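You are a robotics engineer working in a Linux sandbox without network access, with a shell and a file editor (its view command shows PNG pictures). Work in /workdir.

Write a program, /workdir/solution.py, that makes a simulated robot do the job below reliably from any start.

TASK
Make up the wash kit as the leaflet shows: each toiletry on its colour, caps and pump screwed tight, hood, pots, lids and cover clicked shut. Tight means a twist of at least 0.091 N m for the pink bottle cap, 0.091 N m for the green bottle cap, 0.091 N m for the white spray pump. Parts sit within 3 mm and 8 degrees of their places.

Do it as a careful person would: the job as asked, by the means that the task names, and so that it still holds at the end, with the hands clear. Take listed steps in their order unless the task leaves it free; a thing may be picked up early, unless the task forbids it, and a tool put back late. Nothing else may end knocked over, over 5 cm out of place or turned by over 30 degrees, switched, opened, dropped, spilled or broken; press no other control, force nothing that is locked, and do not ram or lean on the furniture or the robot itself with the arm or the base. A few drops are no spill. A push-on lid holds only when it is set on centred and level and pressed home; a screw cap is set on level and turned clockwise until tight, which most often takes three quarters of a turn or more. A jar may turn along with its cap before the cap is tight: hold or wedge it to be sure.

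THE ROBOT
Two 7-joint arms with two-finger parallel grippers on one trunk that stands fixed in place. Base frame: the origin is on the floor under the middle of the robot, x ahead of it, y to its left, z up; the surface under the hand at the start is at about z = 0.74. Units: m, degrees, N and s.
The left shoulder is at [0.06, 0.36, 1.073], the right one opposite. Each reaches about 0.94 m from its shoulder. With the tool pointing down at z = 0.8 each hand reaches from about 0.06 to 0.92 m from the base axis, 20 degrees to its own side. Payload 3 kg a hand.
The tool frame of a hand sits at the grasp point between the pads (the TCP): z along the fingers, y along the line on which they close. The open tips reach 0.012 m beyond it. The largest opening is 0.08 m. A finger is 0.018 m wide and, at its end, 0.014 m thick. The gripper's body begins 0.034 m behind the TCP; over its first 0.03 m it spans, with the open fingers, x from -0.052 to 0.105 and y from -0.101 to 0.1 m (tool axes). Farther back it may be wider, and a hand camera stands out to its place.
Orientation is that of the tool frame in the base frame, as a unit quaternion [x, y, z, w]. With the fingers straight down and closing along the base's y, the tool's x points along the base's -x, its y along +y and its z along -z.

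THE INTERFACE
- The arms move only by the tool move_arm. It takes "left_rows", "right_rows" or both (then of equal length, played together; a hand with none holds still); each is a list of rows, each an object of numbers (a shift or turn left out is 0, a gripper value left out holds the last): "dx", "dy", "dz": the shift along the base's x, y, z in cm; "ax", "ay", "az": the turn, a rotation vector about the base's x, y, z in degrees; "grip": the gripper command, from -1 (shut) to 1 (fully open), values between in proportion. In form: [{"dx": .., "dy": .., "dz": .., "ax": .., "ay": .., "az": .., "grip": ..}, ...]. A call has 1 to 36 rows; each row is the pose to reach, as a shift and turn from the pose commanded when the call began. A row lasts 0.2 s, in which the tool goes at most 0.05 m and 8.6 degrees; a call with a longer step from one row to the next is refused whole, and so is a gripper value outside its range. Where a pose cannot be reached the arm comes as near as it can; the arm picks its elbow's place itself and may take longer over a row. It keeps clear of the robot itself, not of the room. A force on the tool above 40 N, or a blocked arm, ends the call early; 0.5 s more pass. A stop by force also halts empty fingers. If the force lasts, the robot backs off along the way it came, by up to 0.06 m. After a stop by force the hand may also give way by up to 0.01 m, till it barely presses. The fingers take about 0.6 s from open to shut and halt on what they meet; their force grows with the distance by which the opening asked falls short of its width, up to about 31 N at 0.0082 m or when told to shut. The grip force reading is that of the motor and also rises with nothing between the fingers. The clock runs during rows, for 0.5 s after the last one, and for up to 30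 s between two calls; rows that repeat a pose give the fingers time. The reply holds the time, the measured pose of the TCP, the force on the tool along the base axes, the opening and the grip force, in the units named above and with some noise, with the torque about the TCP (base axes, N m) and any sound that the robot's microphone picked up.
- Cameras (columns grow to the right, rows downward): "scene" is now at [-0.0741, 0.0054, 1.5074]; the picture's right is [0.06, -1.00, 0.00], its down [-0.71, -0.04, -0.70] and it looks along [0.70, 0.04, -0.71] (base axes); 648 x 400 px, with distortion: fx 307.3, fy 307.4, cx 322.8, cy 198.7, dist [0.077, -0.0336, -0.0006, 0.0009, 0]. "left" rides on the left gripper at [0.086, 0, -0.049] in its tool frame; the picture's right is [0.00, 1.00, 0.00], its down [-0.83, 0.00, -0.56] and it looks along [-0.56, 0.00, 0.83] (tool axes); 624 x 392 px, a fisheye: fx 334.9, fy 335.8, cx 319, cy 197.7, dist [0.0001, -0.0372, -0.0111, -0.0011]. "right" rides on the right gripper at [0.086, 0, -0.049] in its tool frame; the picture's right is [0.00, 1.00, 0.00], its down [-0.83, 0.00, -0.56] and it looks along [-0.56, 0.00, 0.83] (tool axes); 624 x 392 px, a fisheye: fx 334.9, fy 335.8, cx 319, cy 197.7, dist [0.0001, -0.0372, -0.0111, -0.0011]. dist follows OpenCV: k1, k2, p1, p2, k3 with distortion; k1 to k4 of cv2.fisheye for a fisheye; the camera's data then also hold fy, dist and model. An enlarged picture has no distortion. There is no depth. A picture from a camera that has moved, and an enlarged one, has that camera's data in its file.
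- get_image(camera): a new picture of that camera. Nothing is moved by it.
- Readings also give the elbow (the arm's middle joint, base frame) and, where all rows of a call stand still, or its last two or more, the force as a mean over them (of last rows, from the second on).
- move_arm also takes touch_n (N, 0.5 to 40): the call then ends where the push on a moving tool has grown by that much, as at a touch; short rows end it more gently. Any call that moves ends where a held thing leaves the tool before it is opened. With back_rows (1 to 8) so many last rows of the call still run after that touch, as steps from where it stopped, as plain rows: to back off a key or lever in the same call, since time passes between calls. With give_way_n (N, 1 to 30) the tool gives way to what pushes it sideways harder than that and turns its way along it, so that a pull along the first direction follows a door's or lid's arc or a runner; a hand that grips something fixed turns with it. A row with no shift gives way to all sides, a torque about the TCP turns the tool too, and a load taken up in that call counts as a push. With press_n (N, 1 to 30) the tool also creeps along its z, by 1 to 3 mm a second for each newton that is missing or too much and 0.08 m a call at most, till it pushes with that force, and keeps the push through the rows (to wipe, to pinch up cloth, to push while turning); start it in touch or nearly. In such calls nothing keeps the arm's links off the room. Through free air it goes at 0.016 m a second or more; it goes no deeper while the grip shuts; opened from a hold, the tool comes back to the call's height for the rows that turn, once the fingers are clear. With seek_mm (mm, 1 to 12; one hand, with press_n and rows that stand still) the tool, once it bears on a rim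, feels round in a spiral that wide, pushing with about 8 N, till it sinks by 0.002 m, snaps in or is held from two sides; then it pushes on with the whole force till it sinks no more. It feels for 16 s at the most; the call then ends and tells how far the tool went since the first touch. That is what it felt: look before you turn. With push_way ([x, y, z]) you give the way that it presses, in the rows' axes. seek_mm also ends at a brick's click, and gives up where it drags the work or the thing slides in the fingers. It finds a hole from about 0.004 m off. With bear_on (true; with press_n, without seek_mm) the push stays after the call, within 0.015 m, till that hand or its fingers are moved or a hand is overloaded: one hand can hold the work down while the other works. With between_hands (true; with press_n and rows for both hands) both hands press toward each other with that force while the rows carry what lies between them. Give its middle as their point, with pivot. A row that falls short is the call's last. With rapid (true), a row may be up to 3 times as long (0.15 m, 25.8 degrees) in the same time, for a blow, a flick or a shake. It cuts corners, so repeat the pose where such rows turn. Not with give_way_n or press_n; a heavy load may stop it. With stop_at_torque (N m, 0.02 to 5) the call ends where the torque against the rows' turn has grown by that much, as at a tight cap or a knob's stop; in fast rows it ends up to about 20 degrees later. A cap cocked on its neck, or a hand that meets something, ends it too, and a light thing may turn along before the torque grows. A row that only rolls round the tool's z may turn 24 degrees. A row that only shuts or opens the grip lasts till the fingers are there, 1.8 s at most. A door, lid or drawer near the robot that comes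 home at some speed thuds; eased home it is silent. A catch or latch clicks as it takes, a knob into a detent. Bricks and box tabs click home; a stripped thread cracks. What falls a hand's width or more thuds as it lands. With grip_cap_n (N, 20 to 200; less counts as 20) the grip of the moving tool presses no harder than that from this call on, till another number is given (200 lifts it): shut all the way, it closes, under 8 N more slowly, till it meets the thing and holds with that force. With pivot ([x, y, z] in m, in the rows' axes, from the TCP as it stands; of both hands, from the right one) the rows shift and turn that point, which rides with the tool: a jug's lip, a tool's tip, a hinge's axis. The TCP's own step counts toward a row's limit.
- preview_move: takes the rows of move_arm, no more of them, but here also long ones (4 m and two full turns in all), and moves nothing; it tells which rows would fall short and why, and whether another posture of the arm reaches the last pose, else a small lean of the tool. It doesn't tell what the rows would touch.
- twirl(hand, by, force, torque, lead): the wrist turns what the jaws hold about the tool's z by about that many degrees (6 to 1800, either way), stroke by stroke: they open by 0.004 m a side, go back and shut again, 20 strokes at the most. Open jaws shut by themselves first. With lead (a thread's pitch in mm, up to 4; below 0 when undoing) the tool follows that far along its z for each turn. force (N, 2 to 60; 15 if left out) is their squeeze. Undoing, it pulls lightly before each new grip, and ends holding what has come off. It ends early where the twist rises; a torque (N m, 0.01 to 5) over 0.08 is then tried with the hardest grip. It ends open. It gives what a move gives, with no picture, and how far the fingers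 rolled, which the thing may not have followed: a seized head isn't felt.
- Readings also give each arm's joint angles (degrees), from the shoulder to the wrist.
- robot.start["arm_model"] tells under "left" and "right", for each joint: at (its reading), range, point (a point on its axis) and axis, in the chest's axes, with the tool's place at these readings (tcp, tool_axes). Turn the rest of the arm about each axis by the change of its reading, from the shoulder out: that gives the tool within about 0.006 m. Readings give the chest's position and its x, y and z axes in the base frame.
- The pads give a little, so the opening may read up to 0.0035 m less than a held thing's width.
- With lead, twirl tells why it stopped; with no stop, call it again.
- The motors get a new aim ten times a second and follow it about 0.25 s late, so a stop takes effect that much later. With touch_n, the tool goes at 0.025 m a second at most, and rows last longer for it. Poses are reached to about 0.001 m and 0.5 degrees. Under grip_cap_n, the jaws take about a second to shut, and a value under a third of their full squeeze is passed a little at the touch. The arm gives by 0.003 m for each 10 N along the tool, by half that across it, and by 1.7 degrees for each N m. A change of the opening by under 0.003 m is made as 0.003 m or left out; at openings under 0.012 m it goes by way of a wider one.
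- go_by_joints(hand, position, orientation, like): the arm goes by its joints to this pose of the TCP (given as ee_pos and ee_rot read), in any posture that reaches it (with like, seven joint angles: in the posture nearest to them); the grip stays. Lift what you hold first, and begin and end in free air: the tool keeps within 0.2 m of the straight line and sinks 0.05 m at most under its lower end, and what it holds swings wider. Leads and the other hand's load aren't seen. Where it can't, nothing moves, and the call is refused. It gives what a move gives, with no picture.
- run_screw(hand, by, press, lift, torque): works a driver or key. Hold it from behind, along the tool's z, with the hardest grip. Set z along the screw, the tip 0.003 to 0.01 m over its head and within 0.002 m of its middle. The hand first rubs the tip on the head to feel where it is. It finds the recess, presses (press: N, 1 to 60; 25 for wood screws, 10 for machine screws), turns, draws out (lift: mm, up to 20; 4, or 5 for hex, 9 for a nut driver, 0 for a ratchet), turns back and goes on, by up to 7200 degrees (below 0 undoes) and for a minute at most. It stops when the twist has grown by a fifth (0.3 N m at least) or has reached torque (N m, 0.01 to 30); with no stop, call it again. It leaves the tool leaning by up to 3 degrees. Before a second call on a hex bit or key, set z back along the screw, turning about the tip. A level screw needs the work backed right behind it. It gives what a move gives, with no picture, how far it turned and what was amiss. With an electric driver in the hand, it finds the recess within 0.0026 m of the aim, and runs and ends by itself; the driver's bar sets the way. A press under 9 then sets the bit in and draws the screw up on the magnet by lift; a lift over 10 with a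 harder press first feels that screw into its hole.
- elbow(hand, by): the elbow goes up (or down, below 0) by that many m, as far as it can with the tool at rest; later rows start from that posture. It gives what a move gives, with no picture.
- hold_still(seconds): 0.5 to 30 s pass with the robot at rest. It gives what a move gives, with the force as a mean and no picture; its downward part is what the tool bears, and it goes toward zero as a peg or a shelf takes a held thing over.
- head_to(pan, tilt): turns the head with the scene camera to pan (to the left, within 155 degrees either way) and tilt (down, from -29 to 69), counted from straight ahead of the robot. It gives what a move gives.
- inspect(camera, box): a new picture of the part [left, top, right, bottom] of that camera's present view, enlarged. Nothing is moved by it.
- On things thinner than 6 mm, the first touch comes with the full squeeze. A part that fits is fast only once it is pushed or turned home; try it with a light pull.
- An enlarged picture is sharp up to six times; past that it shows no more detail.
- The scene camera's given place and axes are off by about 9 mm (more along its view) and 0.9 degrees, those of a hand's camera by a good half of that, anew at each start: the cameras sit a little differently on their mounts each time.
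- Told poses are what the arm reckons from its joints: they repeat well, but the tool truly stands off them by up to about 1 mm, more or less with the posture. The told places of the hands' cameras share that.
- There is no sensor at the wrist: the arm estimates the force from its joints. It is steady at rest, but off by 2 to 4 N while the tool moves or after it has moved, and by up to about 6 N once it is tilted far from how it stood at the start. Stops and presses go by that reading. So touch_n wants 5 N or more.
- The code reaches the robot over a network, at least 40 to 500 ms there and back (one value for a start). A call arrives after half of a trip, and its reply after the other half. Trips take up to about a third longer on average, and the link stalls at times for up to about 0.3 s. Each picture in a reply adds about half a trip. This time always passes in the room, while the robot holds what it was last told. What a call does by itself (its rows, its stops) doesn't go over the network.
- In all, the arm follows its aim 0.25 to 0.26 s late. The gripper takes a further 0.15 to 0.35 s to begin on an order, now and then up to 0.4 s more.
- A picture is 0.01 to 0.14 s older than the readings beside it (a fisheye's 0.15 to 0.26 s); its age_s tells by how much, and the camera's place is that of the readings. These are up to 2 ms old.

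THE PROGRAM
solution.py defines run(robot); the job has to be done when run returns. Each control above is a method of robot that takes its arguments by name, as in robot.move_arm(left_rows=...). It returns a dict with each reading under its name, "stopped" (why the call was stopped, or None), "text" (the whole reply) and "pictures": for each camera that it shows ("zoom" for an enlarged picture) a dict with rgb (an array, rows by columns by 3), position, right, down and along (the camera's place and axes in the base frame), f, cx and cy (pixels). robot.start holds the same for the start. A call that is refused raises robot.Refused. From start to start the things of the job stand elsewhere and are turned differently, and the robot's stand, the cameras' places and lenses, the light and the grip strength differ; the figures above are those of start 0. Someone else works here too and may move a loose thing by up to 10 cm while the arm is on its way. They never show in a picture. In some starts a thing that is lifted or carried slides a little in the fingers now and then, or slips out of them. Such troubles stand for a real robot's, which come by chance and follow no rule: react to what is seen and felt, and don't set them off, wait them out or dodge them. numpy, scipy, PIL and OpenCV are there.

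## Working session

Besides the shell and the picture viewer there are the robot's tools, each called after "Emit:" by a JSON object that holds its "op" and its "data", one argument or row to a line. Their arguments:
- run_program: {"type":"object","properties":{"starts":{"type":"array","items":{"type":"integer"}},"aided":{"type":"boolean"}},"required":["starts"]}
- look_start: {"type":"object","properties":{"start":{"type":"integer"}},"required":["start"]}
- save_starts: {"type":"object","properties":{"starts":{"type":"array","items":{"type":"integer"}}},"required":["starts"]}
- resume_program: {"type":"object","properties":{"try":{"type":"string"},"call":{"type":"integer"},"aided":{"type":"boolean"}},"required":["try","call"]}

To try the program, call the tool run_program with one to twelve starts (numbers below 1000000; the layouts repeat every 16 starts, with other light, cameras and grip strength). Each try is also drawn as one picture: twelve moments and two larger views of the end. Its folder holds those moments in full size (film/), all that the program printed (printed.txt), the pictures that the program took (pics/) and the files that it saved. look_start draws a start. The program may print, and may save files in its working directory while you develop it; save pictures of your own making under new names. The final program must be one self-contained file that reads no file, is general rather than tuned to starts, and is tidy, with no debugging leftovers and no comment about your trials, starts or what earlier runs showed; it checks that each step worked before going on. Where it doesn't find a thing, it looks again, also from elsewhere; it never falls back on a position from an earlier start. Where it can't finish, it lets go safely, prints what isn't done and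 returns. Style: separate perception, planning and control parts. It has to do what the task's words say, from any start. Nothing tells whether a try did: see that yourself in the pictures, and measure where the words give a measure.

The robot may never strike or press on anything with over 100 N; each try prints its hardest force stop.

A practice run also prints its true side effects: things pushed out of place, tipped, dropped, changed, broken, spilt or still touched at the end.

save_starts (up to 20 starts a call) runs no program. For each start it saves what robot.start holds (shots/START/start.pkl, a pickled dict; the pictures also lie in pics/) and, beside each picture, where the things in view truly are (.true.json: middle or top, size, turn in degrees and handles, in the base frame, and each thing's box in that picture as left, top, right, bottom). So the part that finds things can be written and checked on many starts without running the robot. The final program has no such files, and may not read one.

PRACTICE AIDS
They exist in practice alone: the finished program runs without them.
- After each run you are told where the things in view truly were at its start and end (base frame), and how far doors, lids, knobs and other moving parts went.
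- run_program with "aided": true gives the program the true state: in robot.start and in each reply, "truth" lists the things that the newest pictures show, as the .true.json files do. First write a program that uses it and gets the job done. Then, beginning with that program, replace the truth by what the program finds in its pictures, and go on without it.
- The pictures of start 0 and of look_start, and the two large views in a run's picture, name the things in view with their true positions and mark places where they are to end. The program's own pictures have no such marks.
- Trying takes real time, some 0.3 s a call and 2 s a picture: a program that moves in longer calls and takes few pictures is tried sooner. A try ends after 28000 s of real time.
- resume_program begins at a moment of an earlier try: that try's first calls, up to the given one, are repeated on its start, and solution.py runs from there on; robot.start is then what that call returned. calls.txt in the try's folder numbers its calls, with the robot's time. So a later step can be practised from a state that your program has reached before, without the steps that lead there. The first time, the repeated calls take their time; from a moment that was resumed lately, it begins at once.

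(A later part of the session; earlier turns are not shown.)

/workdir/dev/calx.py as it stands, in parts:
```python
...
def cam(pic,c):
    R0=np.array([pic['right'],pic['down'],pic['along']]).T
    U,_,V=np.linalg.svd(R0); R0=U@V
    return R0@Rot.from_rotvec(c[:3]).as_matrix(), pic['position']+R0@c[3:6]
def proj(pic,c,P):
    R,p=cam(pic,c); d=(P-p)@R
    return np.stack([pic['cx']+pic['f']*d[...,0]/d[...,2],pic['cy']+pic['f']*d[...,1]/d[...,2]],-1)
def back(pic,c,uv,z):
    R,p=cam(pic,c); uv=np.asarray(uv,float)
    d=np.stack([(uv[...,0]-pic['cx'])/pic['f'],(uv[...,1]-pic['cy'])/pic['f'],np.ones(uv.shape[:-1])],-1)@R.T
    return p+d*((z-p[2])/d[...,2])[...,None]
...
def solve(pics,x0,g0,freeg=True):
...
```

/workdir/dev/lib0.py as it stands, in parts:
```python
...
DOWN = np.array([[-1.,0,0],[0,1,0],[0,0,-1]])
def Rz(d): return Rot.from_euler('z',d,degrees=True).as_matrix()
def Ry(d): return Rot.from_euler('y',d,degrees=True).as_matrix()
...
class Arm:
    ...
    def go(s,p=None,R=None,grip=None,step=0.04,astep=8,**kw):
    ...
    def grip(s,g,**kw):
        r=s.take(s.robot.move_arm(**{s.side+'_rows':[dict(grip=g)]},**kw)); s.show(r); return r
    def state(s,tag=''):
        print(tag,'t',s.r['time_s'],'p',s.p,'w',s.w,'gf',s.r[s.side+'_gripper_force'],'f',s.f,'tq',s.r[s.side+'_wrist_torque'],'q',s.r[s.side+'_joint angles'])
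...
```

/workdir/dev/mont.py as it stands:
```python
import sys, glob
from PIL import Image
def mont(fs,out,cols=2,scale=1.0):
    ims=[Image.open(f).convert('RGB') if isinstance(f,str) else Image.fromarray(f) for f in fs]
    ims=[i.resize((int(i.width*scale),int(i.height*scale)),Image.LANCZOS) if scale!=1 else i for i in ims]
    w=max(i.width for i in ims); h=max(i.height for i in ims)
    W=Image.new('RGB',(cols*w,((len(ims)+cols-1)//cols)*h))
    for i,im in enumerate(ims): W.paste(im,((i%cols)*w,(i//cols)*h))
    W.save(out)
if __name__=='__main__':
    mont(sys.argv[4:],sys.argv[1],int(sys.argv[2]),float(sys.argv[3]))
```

```bash
cd /workdir
cat > dev/geox.py <<'EOF'
import sys; sys.path.insert(0,'/workdir/dev')
from calx import *
np.set_printoptions(precision=2,suppress=True,linewidth=200)
TH=np.radians(np.arange(64)*360/64+360/128)
def ring(z,a,b=None,r=None):
    b=a if b is None else b; r=a if r is None else r
    c,s=np.cos(TH),np.sin(TH)
    return np.c_[np.sign(c)*(a-r)+r*c,np.sign(s)*(b-r)+r*s,np.full(64,z)]
def place(P,x,z0):
    a=np.radians(x[2]); R=np.array([[np.cos(a),-np.sin(a),0],[np.sin(a),np.cos(a),0],[0,0,1]])
    return (P@R.T+[x[0],x[1],z0])/1000
def sil(pic,c,pieces,loops=(),step=6):
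    uvs=[proj(pic,c,P) for P in pieces]
    hs=[cv2.convexHull(u.astype(np.float32),returnPoints=False)[:,0] for u in uvs]
    hs+= [np.arange(len(l)) for l in loops]; uvs+=[proj(pic,c,P) for P in loops]
    off=np.cumsum([0]+[len(u) for u in uvs]); out=[]
    for k,(u,h) in enumerate(zip(uvs,hs)):
        a=u[h]; b=np.roll(a,-1,0); L=np.linalg.norm(b-a,axis=1); S=np.r_[0,np.cumsum(L)]
        for s in np.arange(0,S[-1],step):
            i=np.searchsorted(S,s,'right')-1; t=(s-S[i])/L[i]; q=a[i]+t*(b[i]-a[i])
            if k<len(pieces) and any(m!=k and cv2.pointPolygonTest(uvs[m][hs[m]].astype(np.float32),tuple(q),True)>-2 for m in range(len(pieces))): continue
            d=(b[i]-a[i])/L[i]
            out.append((off[k]+h[i],off[k]+h[(i+1)%len(h)],t,*q,d[1],-d[0]))
    return np.array(out)
def fit(views,model,x,z0,name,rngs=(40,20,8,4,3),free=None):
    x=np.array(x,float); free=np.arange(len(x)) if free is None else np.array(free)
    def world(x):
        pc,lp=model(x[3:]); return [place(P,x,z0) for P in pc],[place(P,x,z0) for P in lp]
    imgs=[cv2.GaussianBlur(p['rgb'].astype(np.float32),(0,0),0.8) for p,c in views]
    for rng in rngs:
        obs=[]
        for (pic,c),img in zip(views,imgs):
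            S=sil(pic,c,*world(x)); s=np.arange(-rng,rng+.1,0.5)
            uv=S[:,None,3:5]+s[None,:,None]*S[:,None,5:7]
            pr=np.stack([map_coordinates(img[...,ch],[uv[...,1],uv[...,0]],order=1,cval=np.nan) for ch in range(3)],-1)
            ok=~np.isnan(pr).any((1,2)); S=S[ok]; pr=pr[ok]
            if rng>8: pr=pr/(pr.sum(-1,keepdims=True)+30)*600
            gr=np.linalg.norm(gaussian_filter1d(pr,2,axis=1,order=1),axis=-1); j=gr.argmax(1)
            ok=(j>0)&(j<len(s)-1)&(gr.max(1)>0.8)
            obs.append((S[ok],S[ok,3:5]+s[j[ok],None]*S[ok,5:7]))
        def res(v):
            y=x.copy(); y[free]=v; pc,lp=world(y); A=np.vstack(pc+lp); o=[]
            for (pic,c),(S,q) in zip(views,obs):
                P=A[S[:,0].astype(int)]*(1-S[:,2:3])+A[S[:,1].astype(int)]*S[:,2:3]
                o.append(((proj(pic,c,P)-q)*S[:,5:7]).sum(1))
            return np.r_[np.concatenate(o),0.3*(v-x[free])]
        r=least_squares(res,x[free],loss='cauchy',f_scale=max(rng/5,0.7)); x[free]=r.x
    print(name,x,'res',np.median(abs(r.fun)).round(2))
    return x
def overlay(pic,c,pcs,lps,x,z0):
    im=pic['rgb'].copy()
    for q in sil(pic,c,[place(P,x,z0) for P in pcs],[place(P,x,z0) for P in lps])[:,3:5]: cv2.circle(im,tuple(np.round(q).astype(int)),1,(255,0,0),-1)
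    return im
def hough(views,x,z0,rs,zs,shape=lambda z,a: ring(z,a),n=10):
    H=np.ones((len(zs),len(rs)))
    for pic,c in views:
        img=cv2.GaussianBlur(pic['rgb'].astype(np.float32),(0,0),0.8)
        gx=cv2.Sobel(img,cv2.CV_32F,1,0)/8; gy=cv2.Sobel(img,cv2.CV_32F,0,1)/8
        P=np.array([[place(shape(z,a),x,z0) for a in rs] for z in zs]); uv=proj(pic,c,P)
        t=np.roll(uv,-1,2)-np.roll(uv,1,2); t/=np.linalg.norm(t,axis=-1,keepdims=True)+1e-9
        g=np.sqrt(sum((map_coordinates(gx[...,k],[uv[...,1],uv[...,0]],order=1)*t[...,1]-map_coordinates(gy[...,k],[uv[...,1],uv[...,0]],order=1)*t[...,0])**2 for k in range(3)))
        H*=np.percentile(g,70,axis=-1)
    H=np.sqrt(H)
    from scipy.ndimage import maximum_filter
    pk=np.argwhere(H==maximum_filter(H,7)); pk=sorted(pk,key=lambda i:-H[tuple(i)])[:n]
    print('   rings (z,r,score):',sorted((round(float(zs[i]),1),round(float(rs[j]),1),round(float(H[i,j]),1)) for i,j in pk))
D=pickle.load(open('/workdir/runs/009_start1/cal.pkl','rb')); CAL=pickle.load(open('/workdir/dev/cal1.pkl','rb'))
def V(name): return [(d['pic'],CAL[d['side']][:6]) for d in D if d['name']==name]
def tri(views,uvs):
    A=0;b=0
    for (pic,c),uv in zip(views,uvs):
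        R,p=cam(pic,c); d=R@[(uv[0]-pic['cx'])/pic['f'],(uv[1]-pic['cy'])/pic['f'],1]; d/=np.linalg.norm(d)
        M=np.eye(3)-np.outer(d,d); A=A+M; b=b+M@p
    return 1000*np.linalg.solve(A,b)
EOF
cat > dev/geo1.py <<'EOF'
from geox import *
from mont import mont
def T(name,a,b,col,row):
    return tri(V(name),[((a[0]-col*436)/.7,(a[1]-row*436)/.7),((b[0]-(col+1)*436)/.7,(b[1]-row*436)/.7)])
st=np.vstack; ims=[]
def do(name,top,model,g,z0=740,yaw=0,H=None,free=None,rngs=(30,15,8,4,3)):
    print(name,'top',top)
    x=fit(V(name),model,[top[0],top[1],yaw]+g,z0,name,rngs=rngs,free=free)
    ims.append(overlay(*V(name)[0],*model(x[3:]),x,z0))
    if H: hough(V(name),x,z0,np.arange(H[0],H[1],0.1),np.arange(H[2],H[3],0.2))
    return x
cyl=lambda g:([st([ring(0,g[0]),ring(g[1]-g[2],g[0]),ring(g[1],g[0]-g[2])])],[])
do('cap',T('cap',(204,715),(636,690),0,1),cyl,[13.5,23,1],H=(10,15,-1,25))
do('hood',T('hood',(1064,709),(1523,679),2,1),cyl,[11.5,22,1],H=(9,14,-1,25))
do('plid',T('plid',(141,1121),(562,1060),0,2),cyl,[21.5,10,1],H=(18,23,-1,14))
pot=lambda g:([st([ring(0,g[0]),ring(g[1],g[0])]),st([ring(g[1],g[2]),ring(g[3],g[2])])],[ring(g[3],g[4])])
do('opot',T('opot',(1042,250),(1467,228),2,0),pot,[21.5,21,18.5,26,15.5],H=(13,23,-1,28),free=[0,1,3,4,5,6,7])
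do('ppot',T('ppot',(91,1139),(550,1037),0,2),pot,[21.5,21,18.5,26,15.5],H=(13,23,-1,28))
bot=lambda g:([st([ring(0,g[0]),ring(g[1],g[0]),ring(62,10)]),st([ring(62,g[2]),ring(g[3],g[2])])],[ring(g[3],g[4])])
do('bottle',T('bottle',(180,345),(605,305),0,0),bot,[20,57,9.5,75,7],H=(5,21,50,77))
noz=lambda g:([st([ring(g[1],g[0]),ring(g[2],g[0])])],[ring(g[3],g[4])])
do('nozzle',T('nozzle',(200,262),(644,249),0,0),noz,[10,16.3,17.5,24,1.2],H=(1,11,6,26),rngs=(8,5,3,3))
pmp=lambda g:([st([ring(g[1],g[0]),ring(g[2],g[0])]),st([ring(g[2],g[4]),ring(g[3],g[4])])],[])
do('pump',T('pump',(1075,388),(1526,332),2,0),pmp,[13.5,64,78,99,6.2],H=(5,15,58,101),rngs=(12,8,5,3,3))
mont(ims,'/workdir/pics/m.png',4,0.6)
EOF
cd dev; python3 geo1.py
```

```text
cap top [ 584.81 -106.52  761.91]
cap [ 584.76 -106.48    2.18   13.79   21.91    0.91] res 0.57
   rings (z,r,score): [(-1.0, 13.5, 10.7), (1.4, 14.0, 7.0), (3.2, 14.8, 4.7), (3.8, 14.0, 7.5), (5.4, 14.0, 6.2), (8.2, 14.0, 5.1), (9.4, 14.0, 5.5), (10.4, 14.0, 5.0), (21.0, 13.8, 15.5), (22.0, 12.7, 7.3)]
hood top [ 613.21 -236.4   761.63]
hood [ 613.03 -236.68   12.88   11.8    21.3    -0.05] res 0.33
   rings (z,r,score): [(-1.0, 11.6, 19.4), (2.4, 12.5, 4.8), (6.6, 11.9, 4.7), (20.4, 13.1, 6.0), (21.2, 11.9, 33.5), (21.8, 10.9, 13.8), (22.6, 11.3, 13.7), (22.6, 12.1, 9.2), (23.0, 9.2, 5.2), (23.4, 10.4, 8.3)]
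plid top [ 677.38 -440.65  750.77]
plid [ 677.62 -440.47    1.13   21.83   11.32    1.91] res 0.53
   rings (z,r,score): [(-0.8, 21.7, 12.1), (2.2, 22.5, 3.3), (3.2, 22.7, 3.1), (5.6, 22.9, 3.2), (8.0, 19.3, 1.7), (9.8, 21.7, 24.4), (11.4, 19.8, 14.7), (13.0, 22.4, 2.1), (13.2, 20.0, 2.7), (13.8, 22.7, 2.1)]
opot top [634.9  144.26 765.05]
opot [635.29 144.44   0.    21.55  19.53  14.83  25.37  15.32] res 0.51
   rings (z,r,score): [(-0.8, 21.3, 14.3), (19.2, 21.7, 18.5), (21.0, 20.8, 13.7), (23.2, 18.7, 10.5), (24.4, 18.2, 21.9), (24.6, 18.9, 10.3), (25.2, 15.2, 37.1), (25.2, 17.2, 9.3), (26.4, 14.9, 24.1), (26.4, 17.2, 8.4)]
ppot top [640.14 368.6  764.84]
ppot [640.39 368.91  -1.32  21.57  19.51  15.11  25.42  15.33] res 0.48
   rings (z,r,score): [(19.4, 21.6, 15.4), (21.0, 20.9, 8.9), (23.0, 16.4, 8.6), (23.2, 18.7, 8.5), (24.6, 18.2, 20.7), (25.4, 15.3, 44.1), (25.4, 17.1, 11.0), (25.8, 16.2, 7.6), (26.2, 15.5, 33.7), (26.6, 14.9, 25.3)]
bottle top [801.68  49.46 813.6 ]
bottle [801.65  49.57  -6.94  19.94  55.67   6.75  73.67   6.93] res 0.49
   rings (z,r,score): [(51.4, 20.0, 21.8), (55.6, 20.0, 21.5), (61.6, 10.0, 15.5), (71.2, 5.6, 12.9), (71.2, 11.8, 13.6), (73.6, 6.9, 56.3), (73.8, 10.0, 22.7), (74.4, 7.7, 33.3), (75.2, 9.1, 19.3), (76.2, 8.2, 19.8)]
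nozzle top [ 677.03 -210.81  763.03]
nozzle [ 676.8  -210.99   -1.16   10.01   16.76   17.95   24.34    1.16] res 0.47
   rings (z,r,score): [(8.8, 6.9, 10.0), (11.0, 7.7, 14.4), (14.6, 9.3, 22.4), (15.8, 10.9, 16.0), (16.2, 9.3, 18.7), (16.8, 10.0, 35.9), (22.2, 2.1, 13.6), (23.2, 2.7, 11.5), (23.4, 1.0, 43.3), (23.4, 1.5, 58.1)]
pump top [ 691.05 -345.81  837.01]
pump [ 691.4  -345.73    9.93   13.79   64.79   79.39   97.13    6.54] res 0.6
   rings (z,r,score): [(64.6, 13.5, 24.9), (66.8, 14.1, 10.9), (79.6, 9.1, 12.6), (79.6, 13.6, 18.5), (84.8, 8.9, 21.6), (85.2, 5.9, 13.0), (85.6, 6.5, 15.6), (86.4, 8.0, 19.7), (97.2, 6.5, 17.9), (97.6, 5.8, 12.0)]
```

View /workdir/pics/m.png

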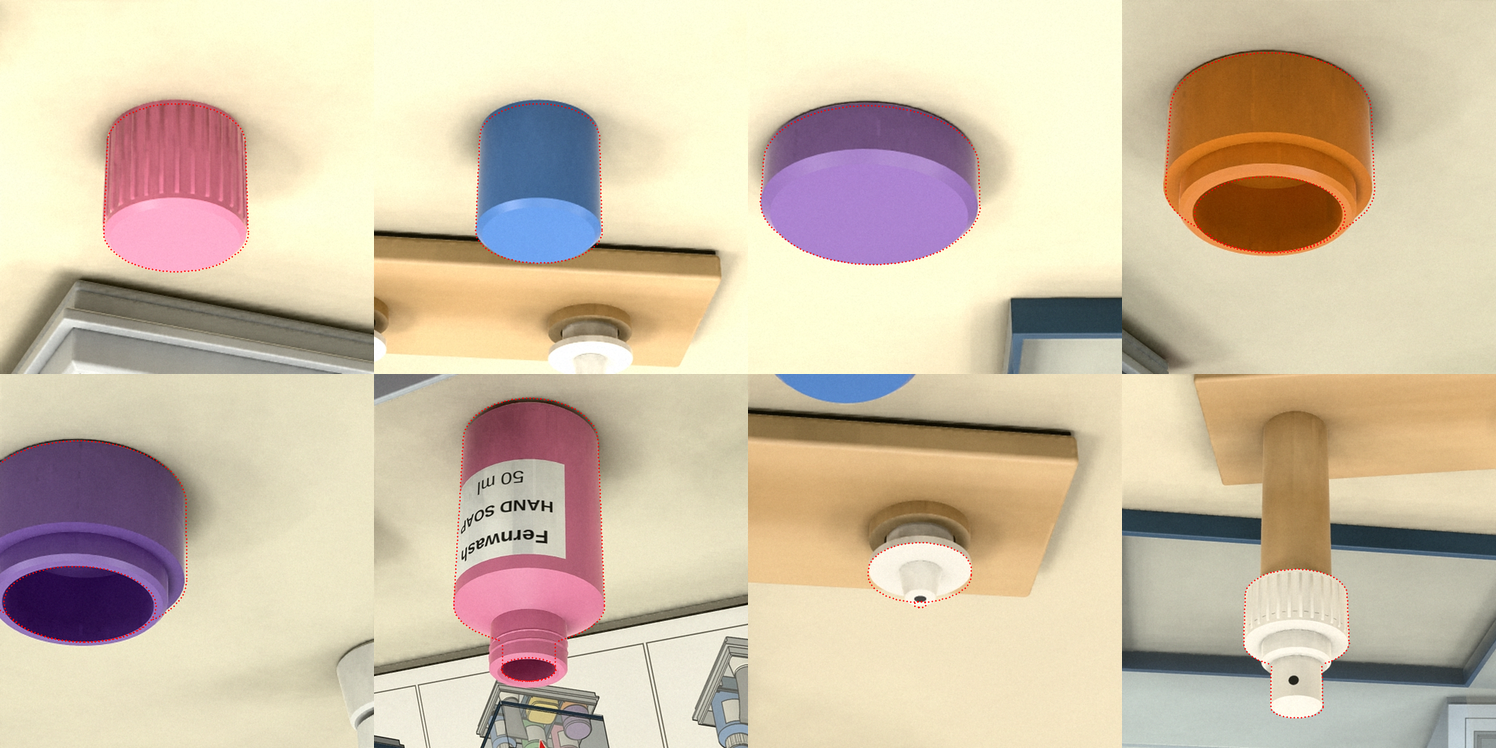

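```bash
cd /workdir
cat > dev/geo2.py <<'EOF'
from geox import *
from mont import mont
def T(name,a,b,col,row,w=436,sc=.7):
    return tri(V(name),[((a[0]-col*w)/sc,(a[1]-row*w)/sc),((b[0]-(col+1)*w)/sc,(b[1]-row*w)/sc)])
st=np.vstack; ims=[]
def do(name,top,model,g,z0=739.1,yaw=0,H=None,free=None,rngs=(30,15,8,4,3),shape=None,views=None,show=(0,)):
    views=views or V(name)
    x=fit(views,model,[top[0],top[1],yaw]+g,z0,name,rngs=rngs,free=free)
    for k in show: ims.append(overlay(*views[k],*model(x[3:]),x,z0))
    if H: hough(views,x,z0,np.arange(H[0],H[1],0.1),np.arange(H[2],H[3],0.2),lambda z,a: ring(z,a,a,max(x[4]-(x[3]-a),1)))
    return x
box=lambda g:([st([ring(0,g[0],g[0],g[1]),ring(g[2]-g[3],g[0],g[0],g[1]),ring(g[2],g[0]-g[3],g[0]-g[3],g[1]-g[3])])],[])
do('ylid',T('ylid',(1000,1130),(1462,1062),2,2),box,[23,9,20,1.5],H=(18,25,-1,25),yaw=5,rngs=(60,40,30,15,8,4,3))
soap=lambda g:([st([ring(0,g[0]-2,g[0]-2,g[1]-2),ring(2,g[0],g[0],g[1]),ring(g[2]-g[3],g[0],g[0],g[1]),ring(g[2],g[0]-g[4],g[0]-g[4],g[1]-g[4])])],[])
do('soap',[669.5,232],soap,[16.5,7,21,2,2],H=(11,18,-1,23),yaw=-6)
hol=lambda g:([st([ring(0,g[0],g[0],g[1]),ring(g[2],g[0],g[0],g[1])]),st([ring(g[2],g[3],g[3],g[1]-3),ring(g[4],g[3],g[3],g[1]-3)])],[ring(g[4],g[5],g[5],g[6])])
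do('holder',[557.5,181.3],hol,[23,9,9,20,16,17.5,4],H=(15,24,-1,18),rngs=(15,8,4,3))
tube=lambda g:([st([ring(0,g[0]),ring(g[1],g[2])]),st([ring(g[1],g[3]),ring(30,g[3])]),st([ring(30,g[3]),ring(55,g[4],g[5],g[5])]),st([ring(55,g[4],g[5],g[5]),ring(84,g[6],1,1)]),st([ring(84,g[6],1,1),ring(g[7],g[6],1,1)])],[])
do('tube',[714.5,450.3],tube,[16.5,15,13.5,12,15,7.5,19,89],yaw=-74,rngs=(12,8,4,3),show=(0,1))
vs=V('rack')
for c,l in (((896,296),78.5),((856,298),51.5),((816,300),51.5)):
    div=lambda g:([st([ring(0,g[0],g[1],0.7),ring(g[2],g[0],g[1],0.7)])],[])
    do('div',c,div,[l,2,19],z0=747.1,yaw=-93,rngs=(8,4,3),views=vs,show=(2,) if c[0]==856 else ())
vs=V('cover')
print(T('cover',(262,370),(808,345),0,0,561,.9))
for uv in [((98,104),(642,128)),((457,143),(860,37))]: print(T('cover',*uv,0,0,561,.9))
for k,uvs in enumerate([[(100,104),(457,144)],[(642,128),(860,37),(963,314)]]):
    print(1000*back(*vs[k],(np.array(uvs)-[561*k,0])/.9,0.7391))
print('top corners',T('cover',(64,274),(587,217),0,0,561,.9),T('cover',(487,303),(866,112),0,0,561,.9))
mont(ims,'/workdir/pics/m.png',3,0.7)
EOF
cd dev; python3 geo2.py
```

```text
ylid [814.   -51.05  -0.53  23.02  10.95  19.74  -0.09] res 0.55
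   rings (z,r,score): [(-0.2, 22.8, 4.7), (0.4, 23.2, 4.5), (1.6, 24.8, 2.0), (17.0, 23.4, 1.8), (19.4, 23.3, 17.5), (20.6, 21.4, 5.7), (21.6, 19.8, 4.5), (22.0, 19.1, 3.9), (22.4, 18.4, 3.9), (23.0, 24.5, 1.9)]
soap [669.37 232.57  -5.8   15.99   7.46  23.84   4.59   8.4 ] res 0.61
   rings (z,r,score): [(-0.8, 15.0, 8.0), (-0.6, 12.1, 6.8), (-0.0, 15.9, 8.9), (3.0, 16.1, 14.5), (5.2, 16.5, 5.0), (16.0, 15.6, 4.9), (18.2, 16.4, 21.8), (21.2, 12.9, 13.5), (21.8, 11.6, 4.8), (22.2, 11.1, 5.4)]
holder [557.99 180.82  -0.77  22.73  11.05   8.22  20.01  15.08  17.51   8.25] res 0.75
   rings (z,r,score): [(-0.6, 22.5, 13.3), (0.8, 22.8, 11.6), (7.6, 19.8, 9.8), (7.8, 23.0, 11.7), (13.2, 17.6, 9.6), (14.8, 16.8, 33.8), (15.0, 19.9, 19.9), (15.8, 18.9, 9.3), (16.2, 17.8, 12.2), (17.2, 16.2, 9.3)]
tube [714.59 449.81 -74.73  15.39   9.63  15.83  12.47  14.43   6.06  19.    88.17] res 0.57
div [895.46 295.73 -93.11  78.57   1.35  18.88] res 0.04
div [855.31 298.31 -93.07  51.66   1.73  18.77] res 0.37
div [815.27 300.22 -93.06  51.28   2.    18.6 ] res 0.13
[ 810.1  -338.2   840.65]
[ 870.32 -430.62  640.06]
[ 731.82 -338.51  761.31]
[[ 741.74 -415.9   739.1 ]
 [ 762.05 -245.69  739.1 ]]
[[ 859.57 -427.74  739.1 ]
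 [ 741.93 -415.23  739.1 ]
 [ 763.58 -241.37  739.1 ]]
top corners [ 866.37 -434.48  775.87] [ 734.   -334.24  834.17]
```

View /workdir/pics/m.png

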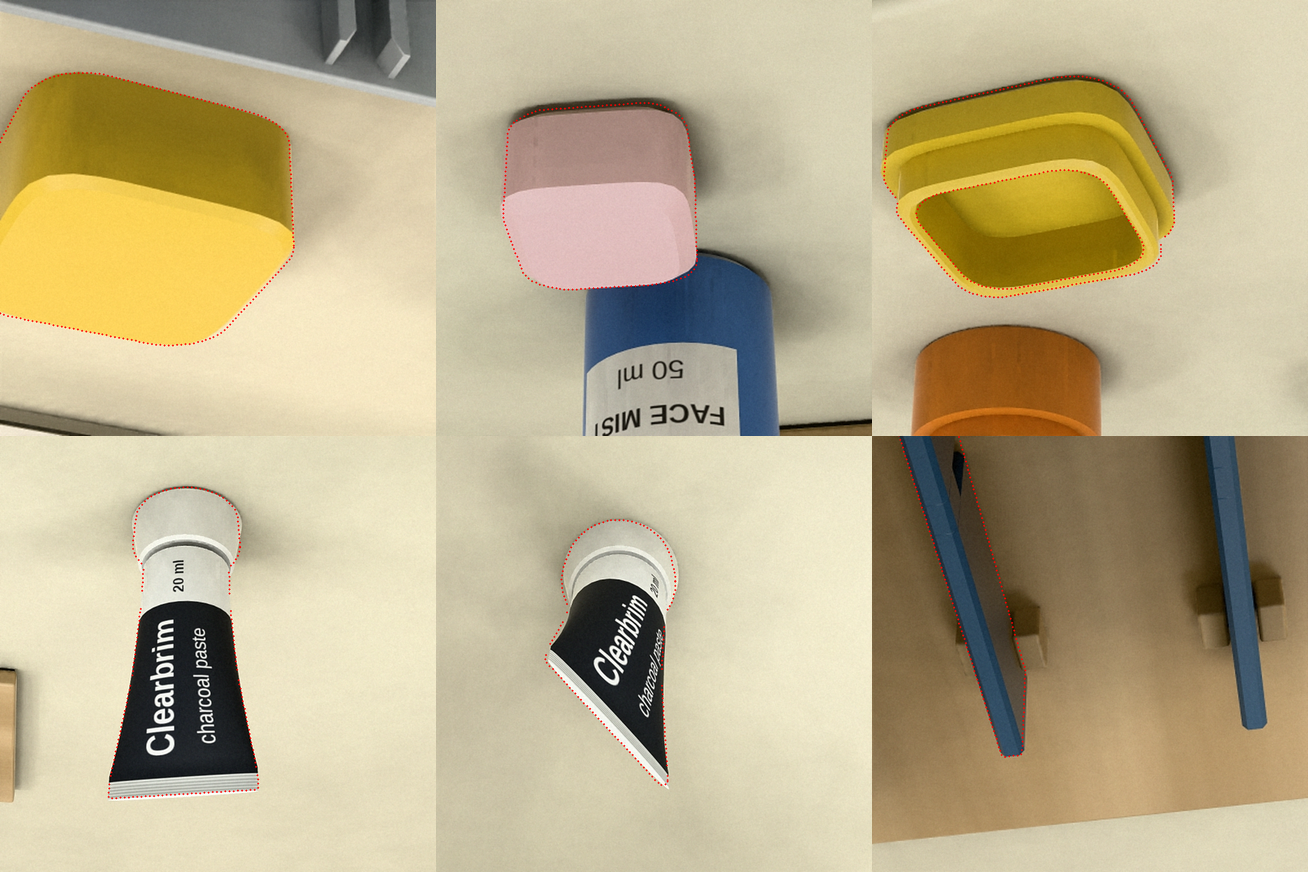

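```bash
cd /workdir; cat > dev/geo3.py <<'EOF'
from geox import *
from mont import mont
def rect(pic,c,x,z,xs,ys):
    X,Y=np.meshgrid(xs,ys); uv=proj(pic,c,place(np.stack([X,Y,0*X],-1),x,z)).astype(np.float32)
    return cv2.remap(pic['rgb'],uv[...,0],uv[...,1],cv2.INTER_CUBIC)
def grid(im,xs,ys,st=5):
    im=im.copy()
    for v in range(-200,200,st):
        if xs.min()<=v<=xs.max():
            j=int(abs(xs-v).argmin()); cv2.line(im,(j,0),(j,8),(255,0,0)); cv2.putText(im,str(v),(j-8,20),0,.35,(255,0,0))
        if ys.min()<=v<=ys.max():
            j=int(abs(ys-v).argmin()); cv2.line(im,(0,j),(8,j),(255,0,0)); cv2.putText(im,str(v),(10,j+4),0,.35,(255,0,0))
    return im
if __name__=='__main__':
  vs=V('case')[:10]; x=[696.56,-18.0,-86.546]
  xs=np.arange(15,90,.1); ys=np.arange(62,-8,-.1); ims=[]
  for z in (763.1,):
    ims.append(grid(np.mean([rect(*vs[k],x,z,xs,ys) for k in (0,2,3,4,5,7,8)],0).astype(np.uint8),xs,ys))
  ims.append(grid(rect(*vs[5],x,763.1,xs,ys),xs,ys))
  mont(ims,'/workdir/pics/m.png',2,1)
  # straight edges of the case: (height, distance) peaks
  for axis,rng,other in ((1,np.arange(48,61,.1),np.r_[np.linspace(-70,-40,15),np.linspace(-15,15,15),np.linspace(40,70,15)]),(0,np.arange(75,88,.1),np.r_[np.linspace(-45,-10,20),np.linspace(10,45,20)])):
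    zs=np.arange(-1,26,.2); H=[]
    for pic,c in vs:
        img=cv2.GaussianBlur(pic['rgb'].astype(np.float32).mean(-1),(0,0),0.6); g=np.hypot(cv2.Sobel(img,cv2.CV_32F,1,0),cv2.Sobel(img,cv2.CV_32F,0,1))/8
        for sg in (1,-1):
            Z,A,O=np.meshgrid(zs,sg*rng,other,indexing='ij'); P=np.stack([O,A,Z] if axis else [A,O,Z],-1)
            uv=proj(pic,c,place(P,x,739.1)); H.append(np.sqrt(np.median(map_coordinates(g,[uv[...,1],uv[...,0]],order=1),-1)))
    H=np.mean(H,0)
    from scipy.ndimage import maximum_filter
    pk=np.argwhere(H==maximum_filter(H,7)); pk=sorted(pk,key=lambda i:-H[tuple(i)])[:8]
    print(axis,sorted((round(float(zs[i]),1),round(float(rng[j]),1),round(float(H[i,j]),2)) for i,j in pk))
  vs=V('cover'); st=np.vstack
  R=lambda z,a,b,r=.3: ring(z,a,b,r)
  h=lambda g:([st([R(g[0],g[1],g[2],1),R(g[3],g[1],g[2],1)])],[])
  x=fit(vs,h,[809,-340,-83,107,28,6,121],739.1,'handle',rngs=(30,15,8,4,3)); ims=[overlay(*v,*h(x[3:]),x,739.1) for v in vs]
  pickle.dump(x,open('h.pkl','wb'))
  rim=lambda g:([st([R(0,g[0],g[1]),R(g[2],g[0],g[1])])],[])
  y=fit(vs,rim,[810,-337,-83,86,59,7],739.1,'rim',rngs=(12,8,4,3))
  ims=[overlay(dict(v[0],rgb=i),v[1],*rim(y[3:]),y,739.1) for v,i in zip(vs,ims)]
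  mont(ims,'/workdir/pics/m2.png',2,1)
EOF
cd dev; python3 geo3.py
```

```text
1 [(6.6, 58.0, 2.54), (11.4, 58.6, 2.58), (12.2, 54.6, 2.54), (13.4, 58.8, 2.97), (15.2, 55.1, 2.61), (18.6, 55.5, 3.01), (20.8, 54.2, 3.15), (23.8, 52.0, 5.02)]
0 [(0.8, 81.0, 2.53), (4.0, 79.0, 2.62), (5.2, 77.2, 2.32), (11.4, 81.9, 2.36), (13.4, 85.8, 2.36), (16.4, 84.9, 2.51), (19.2, 82.4, 3.7), (23.4, 79.2, 5.22)]
handle [ 814.32 -338.17  -96.85   93.59   30.51    2.26  114.11] res 0.08
rim [ 809.79 -336.67  -92.95   85.55   56.27    8.3 ] res 1.05
```

View /workdir/pics/m.png

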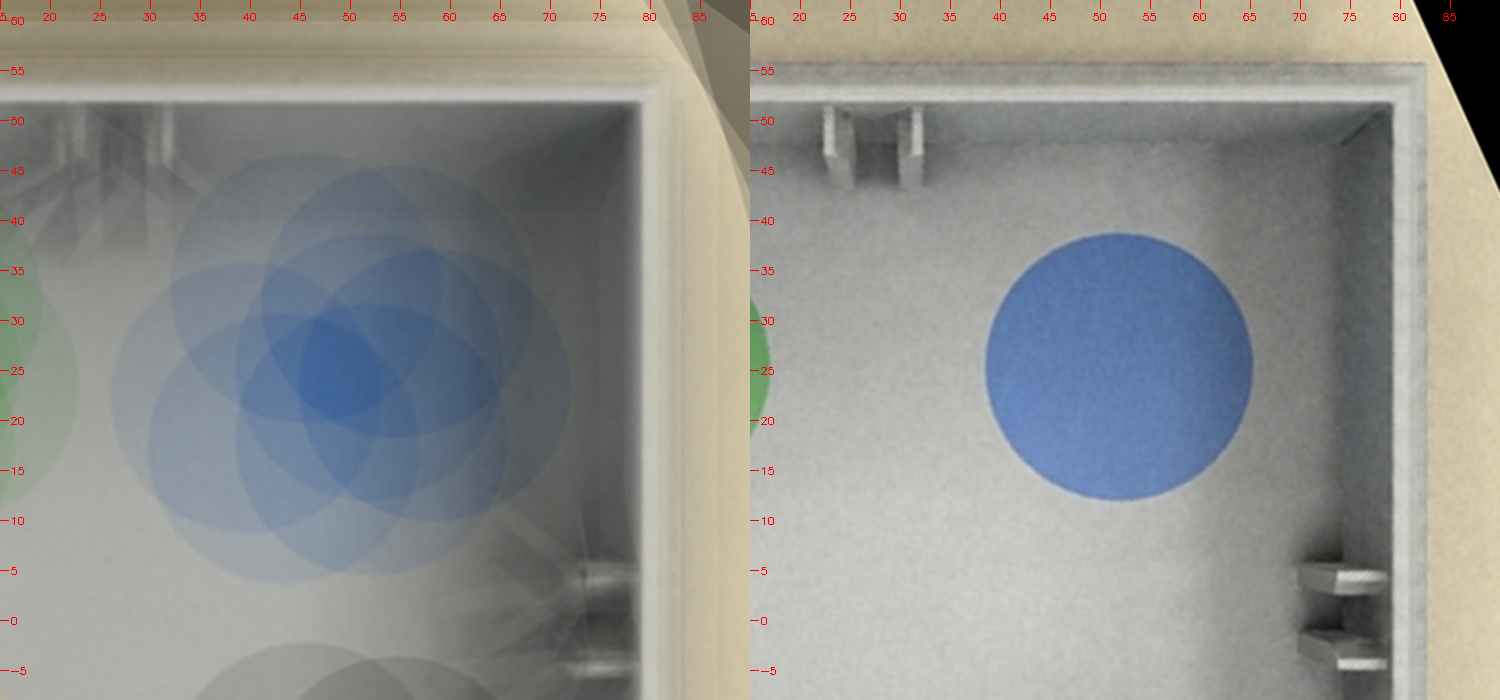

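View /workdir/pics/m2.png

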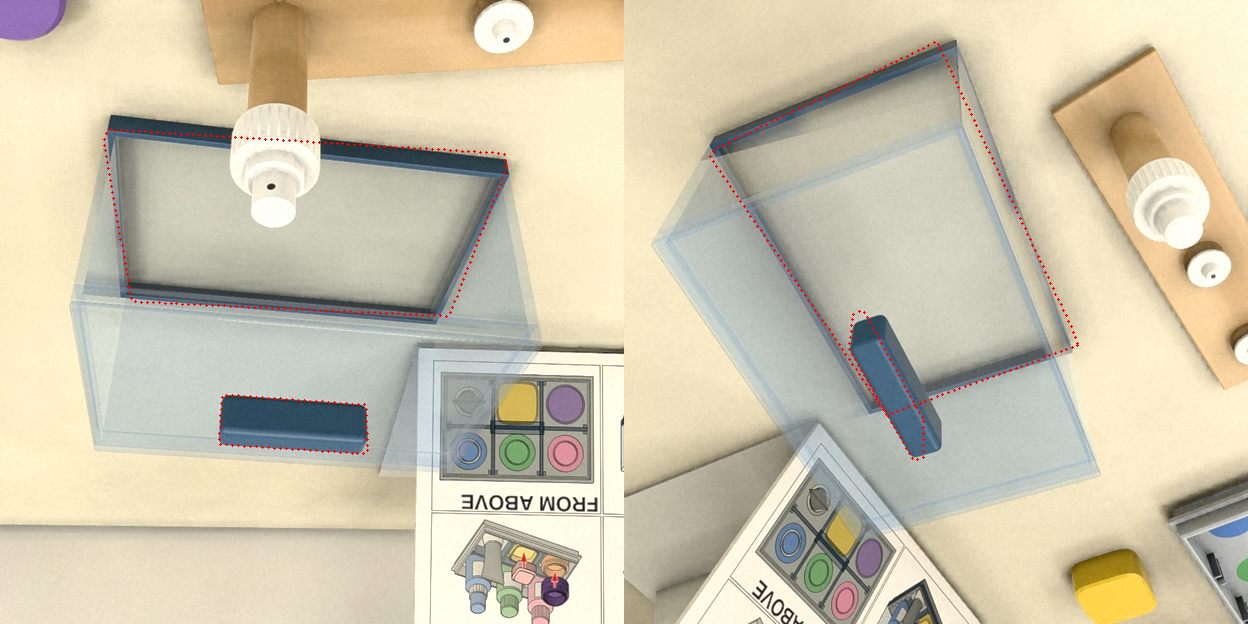

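```bash
cd /workdir; cat > dev/geo4.py <<'EOF'
from geo3 import *
vs=V('cover'); st=np.vstack
R=lambda z,a,b,r=.3: ring(z,a,b,r)
rim=lambda g:([st([R(0,g[0],g[1]),R(g[2],g[0],g[1])])],[])
y=fit(vs,rim,[810.5,-336.5,-97,86,59,7],739.1,'rim',rngs=(6,4,3))
h=lambda g:([st([R(g[0],g[1],g[2],1),R(g[3]-1,g[1],g[2],1),R(g[3],g[1]-1,g[2]-1,1)])],[])
x=fit(vs,h,[*y[:3],96,30,7,112],739.1,'handle',rngs=(15,8,4,3)); ims=[overlay(*v,*h(x[3:]),x,739.1) for v in vs]
ims=[overlay(dict(v[0],rgb=i),v[1],*rim(y[3:]),y,739.1) for v,i in zip(vs,ims)]
def sup(z,a,n):
    c,s=np.cos(TH),np.sin(TH); r=a/(abs(c)**n+abs(s)**n)**(1/n)
    return np.c_[r*c,r*s,np.full(64,z)]
m=lambda g:([st([sup(0,g[0],g[1]),sup(g[2]-1.6,g[0],g[1]),sup(g[2],g[0]-1.6,g[1])])],[])
fit(V('ylid'),m,[814,-51,-.5,23,5,21],739.1,'ylid',rngs=(8,4,3))
m=lambda g:([st([sup(0,g[0]-g[3],g[1]),sup(g[3],g[0],g[1]),sup(g[2]-g[3],g[0],g[1]),sup(g[2],g[0]-g[3],g[1])])],[])
fit(V('soap'),m,[669.4,232.6,-5.8,16.5,5,21,3],739.1,'soap',rngs=(8,4,3))
m=lambda g:([st([sup(0,g[0],g[1]),sup(g[2],g[0],g[1])]),st([sup(g[2],g[3],g[1]),sup(g[4]-.8,g[3],g[1]),sup(g[4],g[3]-.8,g[1])])],[sup(g[4],g[5],g[1])])
fit(V('holder'),m,[558,180.8,-.8,23,5,8,20,15.7,17.2],739.1,'holder',rngs=(8,4,3))
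xs=np.arange(-25,25,.08); ys=np.arange(95,-2,-.16)
pic,c=V('tube')[0]; X,Z=np.meshgrid(np.arange(-25,25,.155),np.arange(95,-2,-.155))
uv=proj(pic,c,place(np.stack([X,0*X,Z],-1),[714.6,449.8,-74.7],739.1)).astype(np.float32)
ims.append(grid(cv2.remap(pic['rgb'],uv[...,0],uv[...,1],cv2.INTER_CUBIC),X[0],Z[:,0]))
# label extent on the bottle
pic,c=V('bottle')[0]; A,Z=np.meshgrid(np.radians(np.arange(-180,0,.5)),np.arange(60,0,-.2))
uv=proj(pic,c,place(np.stack([20*np.cos(A),20*np.sin(A),Z],-1),[801.65,49.57,-90],739.1)).astype(np.float32)
u=cv2.remap(pic['rgb'],uv[...,0],uv[...,1],cv2.INTER_CUBIC); w=(u[...,1]/u[...,0].clip(1))>0.85
print('label az',np.degrees(A[0][w[60:200].mean(0)>.5][[0,-1]]),'z',Z[:,0][w[:,150:200].mean(1)>.5][[0,-1]])
mont(ims,'/workdir/pics/m2.png',3,.8)
EOF
cd dev; python3 geo4.py
```

```text
rim [ 810.06 -338.15  -96.79   85.76   58.9     8.35] res 0.45
handle [ 810.27 -338.05  -96.84   98.25   29.1     6.47  114.64] res 0.15
ylid [814.09 -50.88  -0.67  23.25   4.74  20.63] res 0.5
soap [669.5  232.68  -5.88  16.36   4.96  21.09   2.98] res 0.53
holder [557.96 180.83  -0.72  22.74   5.     8.66  20.63  15.12  17.53] res 0.54
label az [-141.5   -0.5] z [52.2  0.2]
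```

View /workdir/pics/m2.png

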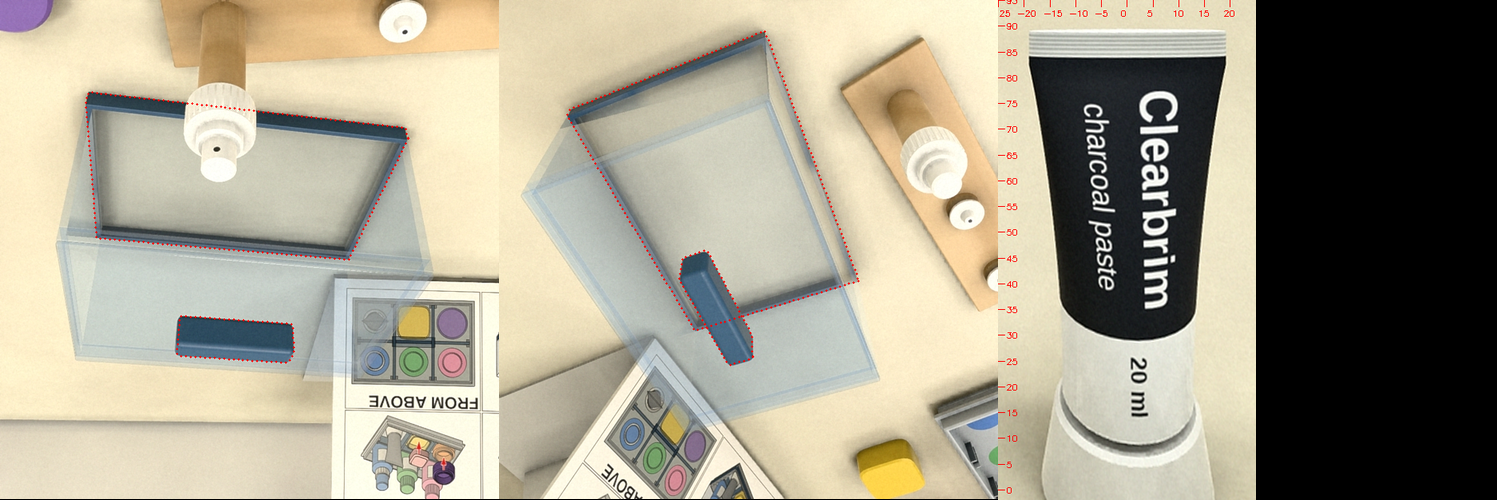

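```bash
cd /workdir
cat dev/lib0.py > solution.py; cat >> solution.py <<'EOF'
def G(w): return w/0.04-1
def run(robot):
    L=Arm(robot,'left'); R=Arm(robot,'right')
    Rm=Ry(-15)@DOWN
    L.go([0.81,0.43,0.85],Rm,grip=-1); L.go([0.81,0.43,0.757]); L.state('L')
    L.go([0.81,0.385,0.757],touch_n=10); L.state('L pushed')
    L.go(L.p+[0,0.01,0]); L.go(L.p+[0,0,0.15]); L.go([0.5,0.45,1.0],DOWN)
    # case: grip its right end wall
    c=np.array([0.6966,-0.018]); a=-86.5; ex=np.array([np.cos(np.radians(a)),np.sin(np.radians(a))]); ey=np.array([-ex[1],ex[0]])
    g=c-0.0535*ey
    Rm=Rz(a+180)@DOWN
    R.go([*g,0.85],Rm,grip=G(0.03)); R.go([*g,0.7391+0.016+0.012]); R.go([*g,0.7391+0.016+0.012]); R.state('R'); R.grip(-1); R.state('gripped')
    R.go(R.p+[-0.06,-0.0,0],step=0.01,touch_n=20); R.state('dragged')
    R.go(R.p,Rz(-10)@R.R,astep=3); R.state('turned')
    R.grip(G(0.03)); R.go(R.p+[0,0,0.1]); R.go([0.5,-0.4,1.0],DOWN)
    robot.inspect(camera='scene',box=[220,130,400,230])
EOF
```

```text
(no output)
```

Emit:
{"op": "run_program", "data": {
  "starts": [1]
}}

```text
start 1: the program ran to its end; ended at 28 s after 16 calls; force stops 0; side effects: none; picture: runs/010_start1/film.png
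truly, at the start (base frame, m): grey wash case middle [0.697, -0.019, 0.752], turned -86.0 degrees; long divider middle [0.896, 0.296, 0.757], turned -93.0 degrees; short divider middle [0.856, 0.298, 0.757], turned -93.0 degrees; short divider middle [0.816, 0.3, 0.757], turned -93.0 degrees; pink travel bottle middle [0.802, 0.049, 0.777], turned -90.0 degrees; white bottle nozzle middle [0.677, -0.212, 0.756], turned -84.0 degrees; green travel bottle middle [0.831, 0.147, 0.777], turned -74.0 degrees; white bottle nozzle middle [0.684, -0.269, 0.756], turned -84.0 degrees; blue spray bottle middle [0.726, 0.236, 0.777], turned -83.0 degrees; orange cream pot middle [0.636, 0.144, 0.753], turned -81.0 degrees; yellow soap holder middle [0.558, 0.181, 0.748], turned -90.0 degrees; small soap cake middle [0.67, 0.232, 0.75], turned -96.0 degrees; small black tube middle [0.715, 0.45, 0.784], turned -74.0 degrees; pink bottle cap middle [0.585, -0.107, 0.752], turned -128.0 degrees; green bottle cap middle [0.566, -0.177, 0.752], turned -75.0 degrees; white spray pump middle [0.692, -0.347, 0.795], turned -84.0 degrees
truly, at the end (base frame, m): grey wash case middle [0.637, -0.028, 0.752], turned -97.0 degrees; long divider middle [0.903, 0.28, 0.757], turned -88.0 degrees; short divider middle [0.863, 0.278, 0.757], turned -88.0 degrees; short divider middle [0.823, 0.276, 0.757], turned -88.0 degrees; pink travel bottle middle [0.802, 0.049, 0.777], turned -90.0 degrees; white bottle nozzle middle [0.677, -0.212, 0.756], turned -84.0 degrees; green travel bottle middle [0.831, 0.147, 0.777], turned -74.0 degrees; white bottle nozzle middle [0.684, -0.269, 0.756], turned -84.0 degrees; blue spray bottle middle [0.726, 0.236, 0.777], turned -83.0 degrees; orange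 cream pot middle [0.636, 0.144, 0.753], turned -81.0 degrees; yellow soap holder middle [0.558, 0.181, 0.748], turned -90.0 degrees; small soap cake middle [0.67, 0.232, 0.75], turned -96.0 degrees; small black tube middle [0.719, 0.446, 0.784], turned -52.0 degrees; pink bottle cap middle [0.555, -0.108, 0.752], turned -121.0 degrees; green bottle cap middle [0.566, -0.177, 0.752], turned -75.0 degrees; white spray pump middle [0.692, -0.347, 0.795], turned -84.0 degrees
L t 3.9 p [0.8109 0.4305 0.7568] w 0.0 gf 27.2 f [0.5 0.2 1. ] tq [0.04, 0.16, -0.08] q [-5.3, 56.4, -0.1, 84.2, 3.5, 24.7, -8.4]
L pushed t 6.4 p [0.8099 0.3847 0.7574] w 0.0 gf 25.9 f [0.6 1.5 0.5] tq [0.05, 0.15, 0.04] q [-0.8, 55.7, -1.2, 85.5, 3.2, 24.0, -4.2]
R t 16.6 p [ 0.6434 -0.0213  0.7676] w 0.0301 gf 0.1 f [-0.3 -1.3  1. ] tq [0.05, 0.04, -0.06] q [17.7, 48.0, 13.7, 95.3, -16.3, 38.5, -53.6]
gripped t 17.9 p [ 0.6433 -0.0213  0.7676] w 0.0026 gf 39.9 f [-0.5 -0.9  1. ] tq [0.05, 0.07, -0.02] q [17.7, 48.0, 13.7, 95.3, -16.3, 38.5, -53.7]
dragged t 20.9 p [ 0.5826 -0.0216  0.7675] w 0.0026 gf 39.8 f [ 3.2 -0.1  0.8] tq [-0.02, 0.43, 0.07] q [18.8, 41.3, 13.9, 108.7, -17.3, 32.0, -49.3]
turned t 22.5 p [ 0.5834 -0.0212  0.7677] w 0.0026 gf 39.8 f [ 3.1 -1.4  0.2] tq [-0.05, 0.38, 0.2] q [20.6, 41.1, 12.2, 108.4, -14.9, 32.1, -41.1]
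```

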